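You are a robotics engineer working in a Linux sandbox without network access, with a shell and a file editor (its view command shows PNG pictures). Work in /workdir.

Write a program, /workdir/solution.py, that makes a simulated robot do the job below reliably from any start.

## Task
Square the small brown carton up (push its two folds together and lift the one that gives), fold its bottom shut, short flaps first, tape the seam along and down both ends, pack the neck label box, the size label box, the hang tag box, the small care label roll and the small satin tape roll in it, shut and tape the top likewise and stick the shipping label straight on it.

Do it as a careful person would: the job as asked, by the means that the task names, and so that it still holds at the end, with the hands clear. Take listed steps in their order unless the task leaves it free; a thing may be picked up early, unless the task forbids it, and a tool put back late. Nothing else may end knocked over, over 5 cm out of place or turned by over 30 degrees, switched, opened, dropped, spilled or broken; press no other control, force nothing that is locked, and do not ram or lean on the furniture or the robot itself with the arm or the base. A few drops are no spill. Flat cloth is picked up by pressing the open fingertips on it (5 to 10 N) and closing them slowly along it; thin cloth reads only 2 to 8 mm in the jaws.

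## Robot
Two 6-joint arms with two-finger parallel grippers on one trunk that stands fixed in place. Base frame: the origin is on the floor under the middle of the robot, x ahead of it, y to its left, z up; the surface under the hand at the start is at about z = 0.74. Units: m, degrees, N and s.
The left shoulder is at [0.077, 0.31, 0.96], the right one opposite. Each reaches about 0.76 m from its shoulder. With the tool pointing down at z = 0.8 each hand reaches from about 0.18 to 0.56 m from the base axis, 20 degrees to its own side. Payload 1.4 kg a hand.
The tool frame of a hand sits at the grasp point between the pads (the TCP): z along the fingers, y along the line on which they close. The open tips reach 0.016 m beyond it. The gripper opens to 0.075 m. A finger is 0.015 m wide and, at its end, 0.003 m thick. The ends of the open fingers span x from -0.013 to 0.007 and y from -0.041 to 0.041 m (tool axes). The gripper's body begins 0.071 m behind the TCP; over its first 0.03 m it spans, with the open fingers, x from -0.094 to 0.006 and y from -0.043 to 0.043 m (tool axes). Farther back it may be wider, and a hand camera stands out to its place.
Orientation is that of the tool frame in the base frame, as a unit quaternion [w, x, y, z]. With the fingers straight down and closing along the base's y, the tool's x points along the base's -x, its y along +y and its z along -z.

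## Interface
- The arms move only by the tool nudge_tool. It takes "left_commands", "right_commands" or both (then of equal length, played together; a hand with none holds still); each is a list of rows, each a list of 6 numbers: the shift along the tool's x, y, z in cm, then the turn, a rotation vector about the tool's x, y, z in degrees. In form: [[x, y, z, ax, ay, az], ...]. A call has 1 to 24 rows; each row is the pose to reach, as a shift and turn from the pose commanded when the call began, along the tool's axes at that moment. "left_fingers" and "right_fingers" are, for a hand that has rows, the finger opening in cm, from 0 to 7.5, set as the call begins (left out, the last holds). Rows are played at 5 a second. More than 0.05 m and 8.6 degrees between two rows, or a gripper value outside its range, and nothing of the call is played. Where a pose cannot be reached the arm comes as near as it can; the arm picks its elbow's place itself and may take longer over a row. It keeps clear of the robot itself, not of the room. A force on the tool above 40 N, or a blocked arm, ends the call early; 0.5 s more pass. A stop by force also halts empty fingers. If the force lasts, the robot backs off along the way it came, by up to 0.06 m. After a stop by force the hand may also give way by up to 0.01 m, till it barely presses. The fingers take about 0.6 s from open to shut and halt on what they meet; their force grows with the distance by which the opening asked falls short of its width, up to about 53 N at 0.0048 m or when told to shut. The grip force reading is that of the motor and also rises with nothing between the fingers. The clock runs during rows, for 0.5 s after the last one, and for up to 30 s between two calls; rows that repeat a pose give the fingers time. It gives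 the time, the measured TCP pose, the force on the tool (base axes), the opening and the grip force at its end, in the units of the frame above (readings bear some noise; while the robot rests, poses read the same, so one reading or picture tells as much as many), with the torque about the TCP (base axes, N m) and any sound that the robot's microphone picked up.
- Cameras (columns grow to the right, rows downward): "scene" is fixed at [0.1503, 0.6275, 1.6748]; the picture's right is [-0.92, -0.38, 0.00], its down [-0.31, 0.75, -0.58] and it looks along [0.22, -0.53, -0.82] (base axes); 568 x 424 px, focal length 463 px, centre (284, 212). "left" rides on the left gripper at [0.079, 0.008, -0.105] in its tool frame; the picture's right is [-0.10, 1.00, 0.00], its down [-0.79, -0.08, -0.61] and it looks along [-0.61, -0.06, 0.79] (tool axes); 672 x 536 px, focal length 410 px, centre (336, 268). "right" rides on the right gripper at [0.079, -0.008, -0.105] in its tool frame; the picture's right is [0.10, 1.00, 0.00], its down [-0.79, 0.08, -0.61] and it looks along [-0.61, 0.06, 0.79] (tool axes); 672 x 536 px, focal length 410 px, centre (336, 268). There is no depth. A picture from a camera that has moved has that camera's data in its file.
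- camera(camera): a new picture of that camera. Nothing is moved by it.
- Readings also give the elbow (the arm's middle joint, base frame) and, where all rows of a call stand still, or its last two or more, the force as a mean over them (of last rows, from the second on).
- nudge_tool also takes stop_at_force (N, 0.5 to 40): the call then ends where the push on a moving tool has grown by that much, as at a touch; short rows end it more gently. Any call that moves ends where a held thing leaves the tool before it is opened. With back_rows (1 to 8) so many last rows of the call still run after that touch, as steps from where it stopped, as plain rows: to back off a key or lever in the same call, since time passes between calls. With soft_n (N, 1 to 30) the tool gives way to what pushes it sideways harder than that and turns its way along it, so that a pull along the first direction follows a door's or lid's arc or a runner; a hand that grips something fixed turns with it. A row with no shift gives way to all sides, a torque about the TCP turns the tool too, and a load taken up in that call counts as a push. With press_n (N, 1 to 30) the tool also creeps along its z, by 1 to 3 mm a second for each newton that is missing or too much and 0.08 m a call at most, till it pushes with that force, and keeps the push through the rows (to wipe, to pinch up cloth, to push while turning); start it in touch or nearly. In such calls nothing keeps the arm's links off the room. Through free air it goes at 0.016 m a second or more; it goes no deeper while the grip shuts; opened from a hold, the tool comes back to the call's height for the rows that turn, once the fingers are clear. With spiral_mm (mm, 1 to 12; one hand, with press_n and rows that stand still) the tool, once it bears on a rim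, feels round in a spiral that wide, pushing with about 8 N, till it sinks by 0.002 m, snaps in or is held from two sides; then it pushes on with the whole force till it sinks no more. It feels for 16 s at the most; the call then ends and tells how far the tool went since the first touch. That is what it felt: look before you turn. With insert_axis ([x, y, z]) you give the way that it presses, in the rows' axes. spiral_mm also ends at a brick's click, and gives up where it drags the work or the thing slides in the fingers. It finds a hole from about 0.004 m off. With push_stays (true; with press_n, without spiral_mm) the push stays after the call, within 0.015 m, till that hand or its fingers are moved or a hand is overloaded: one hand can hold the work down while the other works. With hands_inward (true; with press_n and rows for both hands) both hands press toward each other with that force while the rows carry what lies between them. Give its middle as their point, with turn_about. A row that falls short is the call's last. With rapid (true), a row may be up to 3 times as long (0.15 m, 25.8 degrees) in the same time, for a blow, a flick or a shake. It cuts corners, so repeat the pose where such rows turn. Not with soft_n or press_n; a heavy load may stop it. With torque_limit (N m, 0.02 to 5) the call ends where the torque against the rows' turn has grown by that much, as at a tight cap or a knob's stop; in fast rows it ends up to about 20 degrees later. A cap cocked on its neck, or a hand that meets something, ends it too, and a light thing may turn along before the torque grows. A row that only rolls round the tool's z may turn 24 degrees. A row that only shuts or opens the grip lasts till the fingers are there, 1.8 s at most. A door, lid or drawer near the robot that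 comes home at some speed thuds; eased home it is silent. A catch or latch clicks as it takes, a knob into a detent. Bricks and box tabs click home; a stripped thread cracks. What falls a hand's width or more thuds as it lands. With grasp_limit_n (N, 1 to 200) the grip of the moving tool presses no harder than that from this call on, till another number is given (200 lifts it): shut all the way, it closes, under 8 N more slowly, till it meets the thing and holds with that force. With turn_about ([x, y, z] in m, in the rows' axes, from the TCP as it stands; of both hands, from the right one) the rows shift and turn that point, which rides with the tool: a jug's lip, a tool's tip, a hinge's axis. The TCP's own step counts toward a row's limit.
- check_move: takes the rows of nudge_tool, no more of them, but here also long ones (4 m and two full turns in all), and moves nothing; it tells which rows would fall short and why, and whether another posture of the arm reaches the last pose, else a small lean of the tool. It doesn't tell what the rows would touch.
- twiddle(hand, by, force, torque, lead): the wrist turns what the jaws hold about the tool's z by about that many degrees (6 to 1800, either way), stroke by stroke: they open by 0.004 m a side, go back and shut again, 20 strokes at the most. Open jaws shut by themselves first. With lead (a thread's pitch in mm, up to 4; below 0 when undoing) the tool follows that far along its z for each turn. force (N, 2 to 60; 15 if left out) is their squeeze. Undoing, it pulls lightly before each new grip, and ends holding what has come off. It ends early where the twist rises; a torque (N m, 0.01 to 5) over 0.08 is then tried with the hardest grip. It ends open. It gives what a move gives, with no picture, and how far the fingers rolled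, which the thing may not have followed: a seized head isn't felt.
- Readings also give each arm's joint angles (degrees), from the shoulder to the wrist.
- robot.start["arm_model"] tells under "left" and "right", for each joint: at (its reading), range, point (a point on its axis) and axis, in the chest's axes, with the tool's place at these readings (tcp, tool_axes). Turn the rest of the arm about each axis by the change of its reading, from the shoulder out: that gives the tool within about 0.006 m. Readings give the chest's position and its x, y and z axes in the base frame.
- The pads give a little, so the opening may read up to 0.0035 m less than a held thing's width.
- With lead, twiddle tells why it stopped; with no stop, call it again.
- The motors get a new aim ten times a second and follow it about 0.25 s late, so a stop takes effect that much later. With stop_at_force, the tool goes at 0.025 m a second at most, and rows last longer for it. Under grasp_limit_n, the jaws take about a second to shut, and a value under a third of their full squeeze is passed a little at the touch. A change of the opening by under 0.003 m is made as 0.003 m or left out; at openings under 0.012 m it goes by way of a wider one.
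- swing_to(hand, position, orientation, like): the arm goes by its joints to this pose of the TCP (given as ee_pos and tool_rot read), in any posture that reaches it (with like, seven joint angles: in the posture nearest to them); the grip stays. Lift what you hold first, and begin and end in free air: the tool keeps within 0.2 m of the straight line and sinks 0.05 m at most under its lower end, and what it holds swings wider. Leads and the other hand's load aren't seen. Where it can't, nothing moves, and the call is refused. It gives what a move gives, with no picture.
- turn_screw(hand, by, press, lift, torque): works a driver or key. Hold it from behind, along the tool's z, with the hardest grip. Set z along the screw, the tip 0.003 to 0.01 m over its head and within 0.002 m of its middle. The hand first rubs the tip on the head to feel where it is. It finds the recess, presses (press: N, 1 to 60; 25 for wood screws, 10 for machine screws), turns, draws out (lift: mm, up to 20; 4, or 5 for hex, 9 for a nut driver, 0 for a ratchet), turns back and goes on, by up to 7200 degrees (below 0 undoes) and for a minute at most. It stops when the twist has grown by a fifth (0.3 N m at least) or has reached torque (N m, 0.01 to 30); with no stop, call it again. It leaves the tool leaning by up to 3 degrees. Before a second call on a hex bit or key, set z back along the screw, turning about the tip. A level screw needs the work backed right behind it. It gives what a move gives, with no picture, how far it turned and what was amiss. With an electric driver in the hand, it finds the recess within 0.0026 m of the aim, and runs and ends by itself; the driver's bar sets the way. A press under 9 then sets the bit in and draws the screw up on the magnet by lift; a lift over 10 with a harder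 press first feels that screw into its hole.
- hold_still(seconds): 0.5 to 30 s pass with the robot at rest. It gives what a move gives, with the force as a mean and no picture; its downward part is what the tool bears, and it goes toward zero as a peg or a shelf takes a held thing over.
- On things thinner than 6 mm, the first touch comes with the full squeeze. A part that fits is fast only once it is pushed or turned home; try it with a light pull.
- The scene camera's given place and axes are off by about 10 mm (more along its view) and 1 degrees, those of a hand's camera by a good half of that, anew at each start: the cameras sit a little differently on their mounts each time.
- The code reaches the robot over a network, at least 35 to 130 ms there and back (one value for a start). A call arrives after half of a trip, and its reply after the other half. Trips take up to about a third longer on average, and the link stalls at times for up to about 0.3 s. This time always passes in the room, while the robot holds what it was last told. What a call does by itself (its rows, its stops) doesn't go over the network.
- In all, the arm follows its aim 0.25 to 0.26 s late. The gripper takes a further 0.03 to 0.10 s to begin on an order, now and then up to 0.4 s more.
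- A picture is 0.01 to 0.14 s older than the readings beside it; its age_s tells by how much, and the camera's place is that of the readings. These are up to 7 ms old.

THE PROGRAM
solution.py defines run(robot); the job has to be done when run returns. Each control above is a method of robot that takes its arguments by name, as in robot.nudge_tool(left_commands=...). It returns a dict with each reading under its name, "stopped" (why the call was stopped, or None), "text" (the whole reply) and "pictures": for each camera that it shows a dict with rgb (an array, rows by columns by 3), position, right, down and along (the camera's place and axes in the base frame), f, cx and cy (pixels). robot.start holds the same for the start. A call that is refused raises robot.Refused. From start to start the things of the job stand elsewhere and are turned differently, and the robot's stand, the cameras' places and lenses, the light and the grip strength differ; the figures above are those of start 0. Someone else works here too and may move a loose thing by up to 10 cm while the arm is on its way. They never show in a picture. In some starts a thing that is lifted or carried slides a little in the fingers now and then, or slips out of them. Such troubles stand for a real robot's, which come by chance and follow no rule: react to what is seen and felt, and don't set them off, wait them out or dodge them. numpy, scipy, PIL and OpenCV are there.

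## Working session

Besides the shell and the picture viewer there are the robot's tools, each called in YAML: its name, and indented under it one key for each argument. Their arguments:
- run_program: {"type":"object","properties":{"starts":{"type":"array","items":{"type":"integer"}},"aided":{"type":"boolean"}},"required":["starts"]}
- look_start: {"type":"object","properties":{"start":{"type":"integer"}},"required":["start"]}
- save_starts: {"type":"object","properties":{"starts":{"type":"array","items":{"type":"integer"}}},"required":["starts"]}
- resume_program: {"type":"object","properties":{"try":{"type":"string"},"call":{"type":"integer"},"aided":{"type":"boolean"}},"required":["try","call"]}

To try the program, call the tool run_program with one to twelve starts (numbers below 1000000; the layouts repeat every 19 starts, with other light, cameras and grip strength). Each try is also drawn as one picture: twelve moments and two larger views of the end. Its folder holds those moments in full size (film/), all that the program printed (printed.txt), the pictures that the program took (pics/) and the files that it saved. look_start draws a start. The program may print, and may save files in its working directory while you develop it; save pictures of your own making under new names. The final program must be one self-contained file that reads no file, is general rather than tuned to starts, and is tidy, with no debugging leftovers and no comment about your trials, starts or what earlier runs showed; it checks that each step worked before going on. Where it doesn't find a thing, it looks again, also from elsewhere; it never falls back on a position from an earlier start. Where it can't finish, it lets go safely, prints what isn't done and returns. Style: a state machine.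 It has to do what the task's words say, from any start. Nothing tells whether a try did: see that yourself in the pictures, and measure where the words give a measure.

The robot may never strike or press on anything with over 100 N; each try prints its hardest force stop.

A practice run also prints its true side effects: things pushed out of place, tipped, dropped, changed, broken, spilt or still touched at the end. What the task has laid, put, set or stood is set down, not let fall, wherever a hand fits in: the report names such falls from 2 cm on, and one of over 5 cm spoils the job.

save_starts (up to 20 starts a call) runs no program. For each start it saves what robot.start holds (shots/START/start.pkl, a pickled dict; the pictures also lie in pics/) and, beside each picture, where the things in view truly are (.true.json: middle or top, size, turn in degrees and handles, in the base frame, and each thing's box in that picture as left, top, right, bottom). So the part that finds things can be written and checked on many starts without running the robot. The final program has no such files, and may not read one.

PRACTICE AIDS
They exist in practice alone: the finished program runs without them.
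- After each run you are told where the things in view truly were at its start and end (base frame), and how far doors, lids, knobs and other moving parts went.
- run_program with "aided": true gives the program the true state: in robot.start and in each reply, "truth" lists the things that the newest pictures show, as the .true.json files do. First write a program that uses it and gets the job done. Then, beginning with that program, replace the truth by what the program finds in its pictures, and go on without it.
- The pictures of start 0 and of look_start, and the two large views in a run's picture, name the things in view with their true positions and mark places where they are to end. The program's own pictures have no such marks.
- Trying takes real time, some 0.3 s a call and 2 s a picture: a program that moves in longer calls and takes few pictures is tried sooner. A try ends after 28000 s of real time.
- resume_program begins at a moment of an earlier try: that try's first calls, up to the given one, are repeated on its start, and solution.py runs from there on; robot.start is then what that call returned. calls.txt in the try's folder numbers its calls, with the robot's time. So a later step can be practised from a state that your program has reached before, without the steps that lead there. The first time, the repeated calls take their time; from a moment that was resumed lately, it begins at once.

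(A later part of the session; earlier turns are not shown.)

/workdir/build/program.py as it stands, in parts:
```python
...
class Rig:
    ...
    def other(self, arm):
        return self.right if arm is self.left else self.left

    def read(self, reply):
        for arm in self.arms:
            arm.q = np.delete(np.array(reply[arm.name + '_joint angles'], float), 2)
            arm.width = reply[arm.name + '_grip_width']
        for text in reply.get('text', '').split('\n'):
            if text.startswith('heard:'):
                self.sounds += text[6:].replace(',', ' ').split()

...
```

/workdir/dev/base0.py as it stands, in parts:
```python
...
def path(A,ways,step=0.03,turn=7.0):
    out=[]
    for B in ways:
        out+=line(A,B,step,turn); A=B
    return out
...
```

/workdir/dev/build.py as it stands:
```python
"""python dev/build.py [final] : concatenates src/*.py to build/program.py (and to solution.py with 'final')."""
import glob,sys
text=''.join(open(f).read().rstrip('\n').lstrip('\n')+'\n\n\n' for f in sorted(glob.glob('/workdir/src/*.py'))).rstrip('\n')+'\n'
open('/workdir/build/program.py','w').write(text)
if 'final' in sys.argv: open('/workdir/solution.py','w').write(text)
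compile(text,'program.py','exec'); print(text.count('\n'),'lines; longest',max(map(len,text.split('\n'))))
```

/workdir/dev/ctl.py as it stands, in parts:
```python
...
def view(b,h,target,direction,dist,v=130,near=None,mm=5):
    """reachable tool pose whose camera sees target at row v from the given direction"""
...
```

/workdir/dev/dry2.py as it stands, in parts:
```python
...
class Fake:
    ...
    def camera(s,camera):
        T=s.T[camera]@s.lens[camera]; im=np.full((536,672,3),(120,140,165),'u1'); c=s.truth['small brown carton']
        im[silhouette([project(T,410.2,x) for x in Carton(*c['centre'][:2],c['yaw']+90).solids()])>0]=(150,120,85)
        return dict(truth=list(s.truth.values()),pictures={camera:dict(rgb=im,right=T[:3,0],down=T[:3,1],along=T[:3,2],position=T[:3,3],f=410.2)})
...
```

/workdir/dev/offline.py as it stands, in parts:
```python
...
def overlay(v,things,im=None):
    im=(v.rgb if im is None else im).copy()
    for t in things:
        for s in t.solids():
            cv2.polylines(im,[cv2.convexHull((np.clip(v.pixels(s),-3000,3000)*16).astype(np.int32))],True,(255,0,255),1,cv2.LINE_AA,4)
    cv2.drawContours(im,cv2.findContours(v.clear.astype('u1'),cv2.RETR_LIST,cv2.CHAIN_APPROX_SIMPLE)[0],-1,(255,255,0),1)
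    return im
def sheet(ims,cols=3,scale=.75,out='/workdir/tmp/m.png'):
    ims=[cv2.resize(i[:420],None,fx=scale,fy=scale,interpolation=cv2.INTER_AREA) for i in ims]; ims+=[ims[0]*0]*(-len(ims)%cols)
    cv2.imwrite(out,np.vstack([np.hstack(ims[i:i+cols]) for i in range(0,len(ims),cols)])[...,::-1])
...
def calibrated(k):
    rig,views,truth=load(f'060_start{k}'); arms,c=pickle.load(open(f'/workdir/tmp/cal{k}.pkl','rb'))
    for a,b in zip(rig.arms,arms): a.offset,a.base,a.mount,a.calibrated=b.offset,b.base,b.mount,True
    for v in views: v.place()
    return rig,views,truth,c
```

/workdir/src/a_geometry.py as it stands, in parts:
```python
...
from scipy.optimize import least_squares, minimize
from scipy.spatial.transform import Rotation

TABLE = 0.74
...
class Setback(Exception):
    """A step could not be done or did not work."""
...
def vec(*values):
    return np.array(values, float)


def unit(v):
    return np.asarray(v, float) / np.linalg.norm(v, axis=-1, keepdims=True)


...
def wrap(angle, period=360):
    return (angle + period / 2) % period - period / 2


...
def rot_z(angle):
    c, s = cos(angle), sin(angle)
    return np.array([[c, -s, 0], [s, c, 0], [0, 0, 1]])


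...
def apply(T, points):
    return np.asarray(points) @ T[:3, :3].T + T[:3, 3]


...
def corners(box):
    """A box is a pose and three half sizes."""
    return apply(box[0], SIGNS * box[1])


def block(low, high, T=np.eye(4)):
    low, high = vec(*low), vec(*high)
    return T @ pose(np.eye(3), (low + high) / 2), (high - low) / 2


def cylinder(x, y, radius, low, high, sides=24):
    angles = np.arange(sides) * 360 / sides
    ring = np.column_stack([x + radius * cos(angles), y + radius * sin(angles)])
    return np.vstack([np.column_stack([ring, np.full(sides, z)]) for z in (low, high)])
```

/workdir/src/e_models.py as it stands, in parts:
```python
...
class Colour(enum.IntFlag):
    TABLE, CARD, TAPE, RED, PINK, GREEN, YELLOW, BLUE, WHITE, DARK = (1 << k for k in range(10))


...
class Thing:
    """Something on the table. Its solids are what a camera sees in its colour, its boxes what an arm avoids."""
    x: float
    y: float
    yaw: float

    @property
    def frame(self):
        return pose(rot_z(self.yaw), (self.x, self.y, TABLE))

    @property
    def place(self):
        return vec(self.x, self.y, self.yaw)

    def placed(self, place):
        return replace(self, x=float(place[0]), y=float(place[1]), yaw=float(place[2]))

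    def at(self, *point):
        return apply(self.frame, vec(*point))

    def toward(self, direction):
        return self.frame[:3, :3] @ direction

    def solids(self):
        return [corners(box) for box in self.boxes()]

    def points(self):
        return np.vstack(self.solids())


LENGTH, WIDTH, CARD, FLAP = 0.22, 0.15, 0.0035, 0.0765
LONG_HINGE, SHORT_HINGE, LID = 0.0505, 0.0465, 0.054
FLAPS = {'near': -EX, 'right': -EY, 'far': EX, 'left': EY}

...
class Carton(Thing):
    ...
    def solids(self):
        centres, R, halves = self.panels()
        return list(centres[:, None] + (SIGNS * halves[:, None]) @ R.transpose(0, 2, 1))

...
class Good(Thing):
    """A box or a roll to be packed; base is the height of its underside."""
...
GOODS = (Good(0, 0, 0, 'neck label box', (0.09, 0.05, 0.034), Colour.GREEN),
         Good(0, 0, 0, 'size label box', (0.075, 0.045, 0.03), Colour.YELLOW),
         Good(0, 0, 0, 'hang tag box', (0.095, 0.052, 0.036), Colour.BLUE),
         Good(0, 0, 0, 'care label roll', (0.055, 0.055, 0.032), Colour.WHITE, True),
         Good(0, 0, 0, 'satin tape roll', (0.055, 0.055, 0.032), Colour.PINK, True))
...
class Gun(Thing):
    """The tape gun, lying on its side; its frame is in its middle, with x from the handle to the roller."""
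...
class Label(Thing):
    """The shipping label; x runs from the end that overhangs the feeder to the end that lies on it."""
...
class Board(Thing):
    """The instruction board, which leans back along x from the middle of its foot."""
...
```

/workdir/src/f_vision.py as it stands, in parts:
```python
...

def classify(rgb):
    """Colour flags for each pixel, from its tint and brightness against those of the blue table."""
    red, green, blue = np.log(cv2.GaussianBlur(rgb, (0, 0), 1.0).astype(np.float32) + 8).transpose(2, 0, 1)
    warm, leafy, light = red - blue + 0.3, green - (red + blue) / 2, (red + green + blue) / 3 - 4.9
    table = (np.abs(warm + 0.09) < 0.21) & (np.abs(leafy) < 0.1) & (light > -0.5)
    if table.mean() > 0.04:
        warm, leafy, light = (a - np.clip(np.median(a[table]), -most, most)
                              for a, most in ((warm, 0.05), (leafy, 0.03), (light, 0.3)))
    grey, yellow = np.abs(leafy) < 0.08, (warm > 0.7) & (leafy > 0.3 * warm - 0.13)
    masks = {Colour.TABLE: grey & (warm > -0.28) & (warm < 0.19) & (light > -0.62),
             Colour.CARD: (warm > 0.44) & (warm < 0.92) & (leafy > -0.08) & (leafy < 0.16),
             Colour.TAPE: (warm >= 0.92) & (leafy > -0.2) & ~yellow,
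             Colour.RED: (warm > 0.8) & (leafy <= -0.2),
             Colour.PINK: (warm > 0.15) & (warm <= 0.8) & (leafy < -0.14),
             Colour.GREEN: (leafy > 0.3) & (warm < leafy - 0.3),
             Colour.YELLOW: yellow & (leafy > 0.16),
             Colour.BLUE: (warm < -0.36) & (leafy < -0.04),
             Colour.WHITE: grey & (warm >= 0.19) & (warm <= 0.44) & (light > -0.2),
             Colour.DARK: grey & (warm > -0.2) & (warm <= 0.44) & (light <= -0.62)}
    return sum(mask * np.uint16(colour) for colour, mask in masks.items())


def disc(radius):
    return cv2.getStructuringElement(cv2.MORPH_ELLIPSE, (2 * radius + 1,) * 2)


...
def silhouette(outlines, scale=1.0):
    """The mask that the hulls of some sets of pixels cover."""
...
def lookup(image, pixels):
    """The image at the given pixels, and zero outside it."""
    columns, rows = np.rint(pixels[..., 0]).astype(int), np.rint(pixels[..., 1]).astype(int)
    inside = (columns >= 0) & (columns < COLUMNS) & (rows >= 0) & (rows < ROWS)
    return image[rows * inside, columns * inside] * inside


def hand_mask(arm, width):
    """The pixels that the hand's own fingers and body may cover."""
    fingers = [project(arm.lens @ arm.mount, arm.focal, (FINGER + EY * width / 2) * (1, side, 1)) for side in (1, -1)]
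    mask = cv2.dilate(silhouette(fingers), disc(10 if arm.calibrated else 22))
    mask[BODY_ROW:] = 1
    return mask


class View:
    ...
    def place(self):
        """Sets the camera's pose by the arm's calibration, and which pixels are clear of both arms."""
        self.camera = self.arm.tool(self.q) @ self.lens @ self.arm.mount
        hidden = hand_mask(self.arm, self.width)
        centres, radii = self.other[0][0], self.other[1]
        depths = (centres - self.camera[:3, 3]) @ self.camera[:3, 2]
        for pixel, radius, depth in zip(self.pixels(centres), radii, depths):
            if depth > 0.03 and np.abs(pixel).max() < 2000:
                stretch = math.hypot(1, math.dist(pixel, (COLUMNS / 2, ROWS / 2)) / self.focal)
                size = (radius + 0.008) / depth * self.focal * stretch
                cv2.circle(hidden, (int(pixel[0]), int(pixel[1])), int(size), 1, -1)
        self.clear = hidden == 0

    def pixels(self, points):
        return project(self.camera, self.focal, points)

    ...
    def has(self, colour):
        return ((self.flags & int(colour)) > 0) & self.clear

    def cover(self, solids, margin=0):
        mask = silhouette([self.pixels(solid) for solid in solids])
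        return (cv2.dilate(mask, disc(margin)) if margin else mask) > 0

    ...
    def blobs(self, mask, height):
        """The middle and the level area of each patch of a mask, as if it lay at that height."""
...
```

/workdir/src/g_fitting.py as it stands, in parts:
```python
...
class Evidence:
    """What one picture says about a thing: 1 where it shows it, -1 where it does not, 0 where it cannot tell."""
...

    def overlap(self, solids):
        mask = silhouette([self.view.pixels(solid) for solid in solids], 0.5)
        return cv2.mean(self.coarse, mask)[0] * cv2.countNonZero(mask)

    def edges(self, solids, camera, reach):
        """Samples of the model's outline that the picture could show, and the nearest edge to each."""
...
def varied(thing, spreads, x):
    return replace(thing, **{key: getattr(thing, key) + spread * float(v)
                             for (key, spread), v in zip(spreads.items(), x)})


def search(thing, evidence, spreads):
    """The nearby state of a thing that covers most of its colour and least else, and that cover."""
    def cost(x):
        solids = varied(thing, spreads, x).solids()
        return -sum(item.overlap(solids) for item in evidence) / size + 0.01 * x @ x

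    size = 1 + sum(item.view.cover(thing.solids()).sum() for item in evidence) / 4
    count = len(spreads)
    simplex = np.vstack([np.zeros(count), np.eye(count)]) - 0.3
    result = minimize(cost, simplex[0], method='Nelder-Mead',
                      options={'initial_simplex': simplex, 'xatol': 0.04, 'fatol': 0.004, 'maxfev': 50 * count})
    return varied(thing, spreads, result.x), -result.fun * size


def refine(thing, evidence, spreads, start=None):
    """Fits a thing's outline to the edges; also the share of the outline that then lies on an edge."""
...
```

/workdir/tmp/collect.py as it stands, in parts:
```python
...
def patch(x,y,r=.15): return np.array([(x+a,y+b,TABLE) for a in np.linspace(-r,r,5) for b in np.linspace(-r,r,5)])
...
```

View /workdir/tmp/m.png

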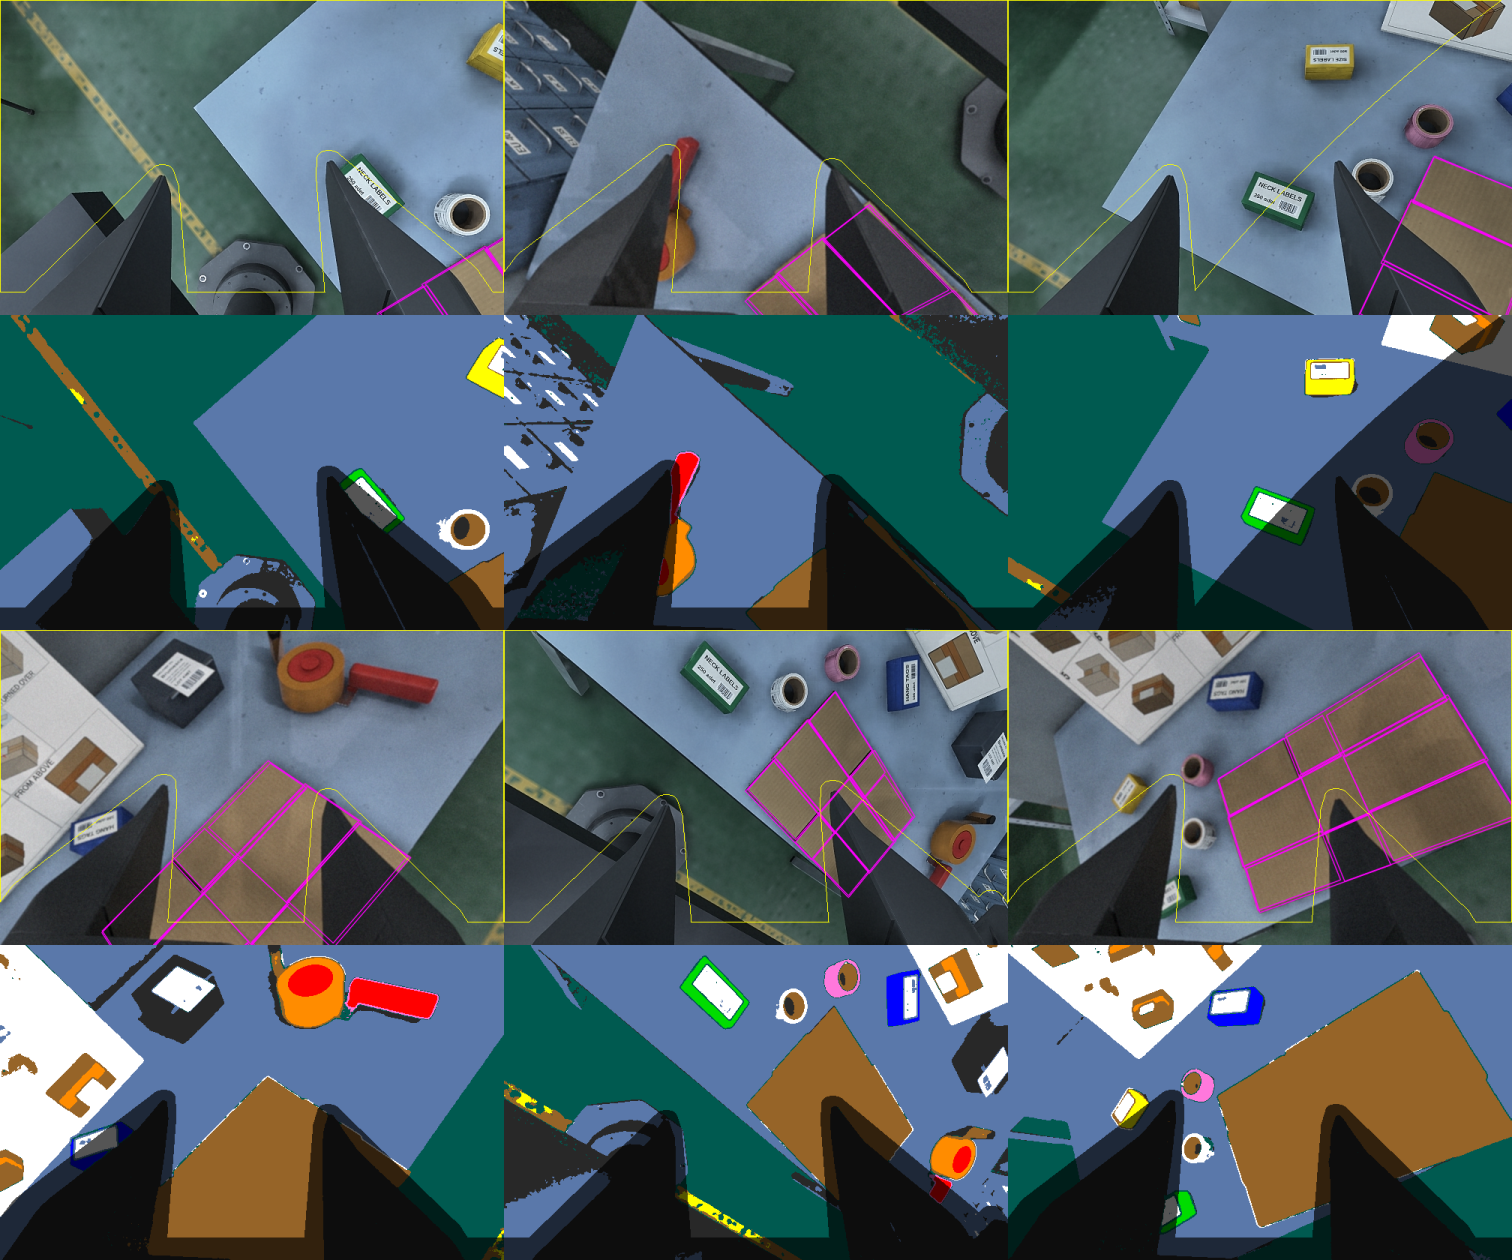

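```bash
cd /workdir; python - <<'E'
p='/workdir/src/f_vision.py'; s=open(p).read()
a=s.index("        hidden = hand_mask(self.arm, self.width)"); b=s.index("    def pixels(self")
s=s[:a]+'''        centres, radii = self.other[0][0], self.other[1]
        ahead = unit(centres - self.camera[:3, 3]) @ self.camera[:3, 2] > 0.45
        balls = centres[ahead, None] + (radii[ahead, None, None] + 0.01) * SPHERE
        self.clear = (hand_mask(self.arm, self.width) | silhouette(self.pixels(balls))) == 0

'''+s[b:]
s=s.replace('''

def classify''','''
SPHERE = unit([way for way in itertools.product((-1, 0, 1), repeat=3) if any(way)])


def classify''',1)
s=s.replace('''    masks = {Colour.TABLE''','''    masks = {Colour.FLOOR: (leafy > 0.11) & (warm > leafy - 0.3) & (warm < 0.45),
             Colour.TABLE''')
open(p,'w').write(s)
p='/workdir/src/e_models.py'; s=open(p).read()
s=s.replace("TABLE, CARD, TAPE, RED, PINK, GREEN, YELLOW, BLUE, WHITE, DARK = (1 << k for k in range(10))","FLOOR, TABLE, CARD, TAPE, RED, PINK, GREEN, YELLOW, BLUE, WHITE, DARK = (1 << k for k in range(11))")
s=s.replace('''    def solids(self):
        if self.round:
            return [apply(self.frame, cylinder(0, 0, self.size[0] / 2, 0, self.size[2]))]
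        return super().solids()
''','''    def solids(self):
        return [apply(self.frame, cylinder(0, 0, self.size[0] / 2, 0, self.size[2]))] if self.round else super().solids()


class PrintedRoll(Good):
    """A roll whose own colour is too like the table's; it is known by the mouth of its card core."""

    def marks(self):
        return [apply(self.frame, cylinder(0, 0, 0.0195, self.size[2], self.size[2]))]
''')
s=s.replace("Good(0, 0, 0, 'care label roll', (0.055, 0.055, 0.032), Colour.WHITE, True)","PrintedRoll(0, 0, 0, 'care label roll', (0.055, 0.055, 0.032), Colour.CARD | Colour.DARK, True)")
s=s.replace('''    """Something on the table. Its solids are what a camera sees in its colour, its boxes what an arm avoids."""''','''    """Something on the table: solids are its shape, marks the part of that in its colour, boxes what arms avoid."""''')
s=s.replace('''    def points(self):
        return np.vstack(self.solids())
''','''    def marks(self):
        return self.solids()

    def points(self):
        return np.vstack(self.marks())
''')
s=s.replace('''    def solids(self):
        return [corners(block((-0.1535''','''    def marks(self):
        return [corners(block((-0.1535''')
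s=s.replace('''    def solids(self):
        return [corners(block((-0.05, -0.032, 0)''','''    def marks(self):
        return [corners(block((-0.05, -0.032, 0)''')
s=s.replace('''    def solids(self):
        face = self.frame''','''    def marks(self):
        face = self.frame''')
open(p,'w').write(s)
p='/workdir/src/g_fitting.py'; s=open(p).read()
s=s.replace("varied(thing, spreads, x).solids()","varied(thing, spreads, x).marks()").replace("item.view.cover(thing.solids())","item.view.cover(thing.marks())")
open(p,'w').write(s)
E
sed -i 's/for s in t.solids()/for s in t.marks()/; s/PAL={/PAL={Colour.FLOOR:(0,90,0),/' dev/offline.py
cat > src/h_eyes.py <<'E'


# ------------------------------------------------------------------------------------------ finding things

def find(thing, views, others, yaws, area):
    """Searches whole pictures for a thing whose patch of colour has about that area; None if it is not there."""
    evidence = [Evidence(view, thing, others) for view in views]
    middle = thing.points().mean(0)
    patches = [patch for item in evidence for patch in item.view.blobs(item.score > 0, middle[2])
               if 0.25 < patch[1] / area < 3]
    patches.sort(key=lambda patch: abs(math.log(patch[1] / area)))
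    size = np.ptp(thing.points()[:, :2], axis=0).max()
    spreads = {'x': size / 6, 'y': size / 6, **({'yaw': 15} if len(yaws) > 1 else {})}
    tried, best = [], (None, 0.45)
    for point, _ in patches:
        if len(tried) < 5 and all(math.dist(point, earlier) > size / 2 for earlier in tried):
            tried.append(point)
            guesses = [thing.placed((*(point - rot_z(yaw) @ middle)[:2], yaw)) for yaw in yaws]
            near = sorted(evidence, key=lambda item: -item.amount(point, size / 2))[:3]
            guesses.sort(key=lambda guess: -sum(item.overlap(guess.marks()) for item in near))
            guess = max((search(guess, near, spreads) for guess in guesses[:3]), key=lambda result: result[1])[0]
            best = max(best, refine(guess, near, spreads), key=lambda result: result[1])
            if best[1] > 0.8:
                break
    return best[0]


class Table:
    """Where the table top is, from the pixels that show it and those that show the floor beside it."""

    def __init__(self, views):
        cells = np.stack(np.meshgrid(np.arange(0.1, 0.95, 0.01), np.arange(-0.75, 0.7, 0.01), TABLE), -1)[:, :, 0]
        top, floor = (sum(lookup(view.has(colour), view.pixels(cells)).astype(int) for view in views)
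                      for colour in (Colour.TABLE, Colour.FLOOR))
        mask = cv2.morphologyEx((top > 3 * floor).astype(np.uint8), cv2.MORPH_OPEN, disc(2))
        _, labels, stats, _ = cv2.connectedComponentsWithStats(mask)
        areas = stats[1:, 4]
        if not len(areas) or areas.max() < 500:
            raise Setback('the table was not seen')
        self.outline = cells[np.isin(labels, 1 + np.flatnonzero(areas > areas.max() / 4))][:, :2]
        self.edges = ConvexHull(self.outline).equations

    def margin(self, points):
        """How far inside the table's edge each point lies."""
        return -(points[..., :2] @ self.edges[:, :2].T + self.edges[:, 2]).max(-1)
E
python - <<'E'
p='/workdir/src/g_fitting.py'; s=open(p).read()
s=s.replace('''    def overlap(self''','''    def amount(self, point, radius):
        """How many pixels show the colour near a point."""
        return (self.view.cover([point + radius * SPHERE]) & (self.score > 0)).sum()

    def overlap(self''')
open(p,'w').write(s)
p='/workdir/src/a_geometry.py'; s=open(p).read()
s=s.replace("from scipy.spatial.transform","from scipy.spatial import ConvexHull\nfrom scipy.spatial.transform")
open(p,'w').write(s)
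E
python dev/build.py
cat > tmp/t4.py <<'E'
import sys; sys.path.insert(0,'/workdir/dev')
from offline import *
ims=[]; maps=[]
for k in map(int,sys.argv[1:]):
    rig,views,truth,c=calibrated(k); t=time.process_time(); known=[c]
    b=find(Board(0,0,0),views,known,range(-60,61,15),.12)
    if b:
        ev=sorted([Evidence(v,b,known) for v in views],key=lambda e:-e.amount(b.at(0,0,.1),.25))[:8]
        print(k,b.place,refine(b,ev,dict(x=.03,y=.03,yaw=5,width=.05,height=.05,lean=8))); known.append(b)
    g=find(Gun(0,0,0),views,known,range(-180,180,20),.014); known+=[g] if g else []
    l=find(Label(0,0,0),views,known,range(-80,100,20),.0064); known+=[l] if l else []
    print('  gun',g and g.place*vec(1000,1000,1),truth.get('red tape gun',{}).get('centre'),'label',l and (l.place-vec(*truth['shipping label']['centre'][:2],truth['shipping label']['yaw']+90))*vec(1000,1000,1))
    for good in (GOODS[i] for i in (0,1,2,4,3)):
        f=find(good,views,known,[0] if good.round else range(0,180,20),.0012 if isinstance(good,PrintedRoll) else good.size[0]*good.size[1]*1.3)
        T=next(v for n,v in truth.items() if good.name in n); known+=[f] if f else []
        print('   ',good.name[:4],f and ((f.place[:2]-T['centre'][:2])*1000,round(wrap(f.yaw-T['yaw'],180),1)*(not good.round)),end='')
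    tb=Table(views); print('\n   time %.1f'%(time.process_time()-t))
    im=np.zeros((420,672,3),'u1'); px=lambda P:np.c_[(.75-P[:,1])*420,(1-P[:,0])*420].astype(np.int32)
    for p in px(tb.outline): cv2.circle(im,tuple(map(int,p)),2,(90,120,170),-1)
    cv2.polylines(im,[cv2.convexHull(px(tb.outline))],True,(255,255,255),1)
    for th in known:
        for s in th.solids(): cv2.polylines(im,[cv2.convexHull(px(s))],True,(255,200,0),1)
    ims+=[im,overlay(views[3],known),overlay(views[5],known)]
sheet(ims,3,.7)
E
python tmp/t4.py 1 5 6 8 11
```

```text
1189 lines; longest 121
1 [  0.5   -0.38 -42.22] (Board(x=np.float64(0.5101299356450099), y=np.float64(-0.3742995973266365), yaw=-42.325315394039755, width=0.425016086559192, height=0.3408863598608865, lean=29.709256943683684), np.float64(0.9360341151385928))
  gun None None label [5.61 3.07 0.38]
    neck (array([1.95, 1.88]), 0.5)    size (array([1.98, 7.62]), 0.1)    hang (array([4.26, 0.18]), -0.5)    sati (array([5.04, 0.62]), 0.0)    care (array([4.99, 0.04]), 0.0)
   time 1.6
5 [ 0.77 -0.11 -3.56] (Board(x=np.float64(0.7671376764012975), y=np.float64(-0.1076344332059587), yaw=-3.8101660387441996, width=0.42422447014046943, height=0.33843241151652087, lean=29.523735439259465), np.float64(0.9324618736383442))
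  gun [ 483.42 -613.68   -9.2 ] [0.489, -0.601, 0.769] label [ -2.84 -12.26  -0.74]
    neck (array([ 9.11, -9.4 ]), -1.6)    size (array([  5.88, -11.93]), -1.6)    hang (array([ 11.05, -10.5 ]), -1.1)    sati (array([ 8.41, -7.97]), -0.0)    care (array([ 5.47, -8.89]), 0.0)
   time 1.9
6 [ 0.63  0.23 -4.45] (Board(x=np.float64(0.6265437845421865), y=np.float64(0.2379726978851594), yaw=-4.266425815590099, width=0.42980254644852667, height=0.34182886288758935, lean=29.45281523797443), np.float64(0.8592375366568915))
  gun [ 333.56 -423.13   -9.16] [0.321, -0.42, 0.769] label [11.03 -3.3  -0.13]
    neck (array([13.32,  1.36]), -0.7)    size (array([13.75,  5.14]), -1.2)    hang (array([15.63,  4.25]), -0.0)    sati (array([13.76,  2.82]), 0.0)    care (array([13.55,  2.73]), 0.0)
   time 2.0
8 [ 0.82 -0.04  2.59] (Board(x=np.float64(0.8173726289060634), y=np.float64(-0.02812319589457499), yaw=1.892123177558416, width=0.4252810703266791, height=0.30784262689618397, lean=29.78192362076969), np.float64(0.743421052631579))
  gun [ 650.95 -514.59  141.96] [0.575, -0.51, 0.769] label [ 5.37 -0.34 -0.76]
    neck (array([9.12, 0.85]), -0.1)    size (array([10.62, -0.14]), -1.2)    hang (array([ 8.78, -0.79]), -0.2)    sati (array([ 7.14, -0.54]), -0.0)    care (array([7.61, 2.08]), 0.0)
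   time 2.0
11 [ 0.64 -0.11  0.85] (Board(x=np.float64(0.6452744969092987), y=np.float64(-0.10629702510384331), yaw=1.0132936615607977, width=0.4266149366863002, height=0.3411936257675045, lean=29.8225702186324), np.float64(0.9018987341772152))
  gun [ 380.69 -491.86  -11.98] [0.382, -0.491, 0.769] label [-2.22 -2.02 -0.31]
    neck (array([ 4.24, -0.07]), -0.3)    size (array([1.93, 2.92]), -0.4)    hang (array([2.17, 0.92]), -0.2)    sati (array([3.82, 1.02]), -0.0)    care (array([3.88, 0.36]), 0.0)
   time 1.9
```

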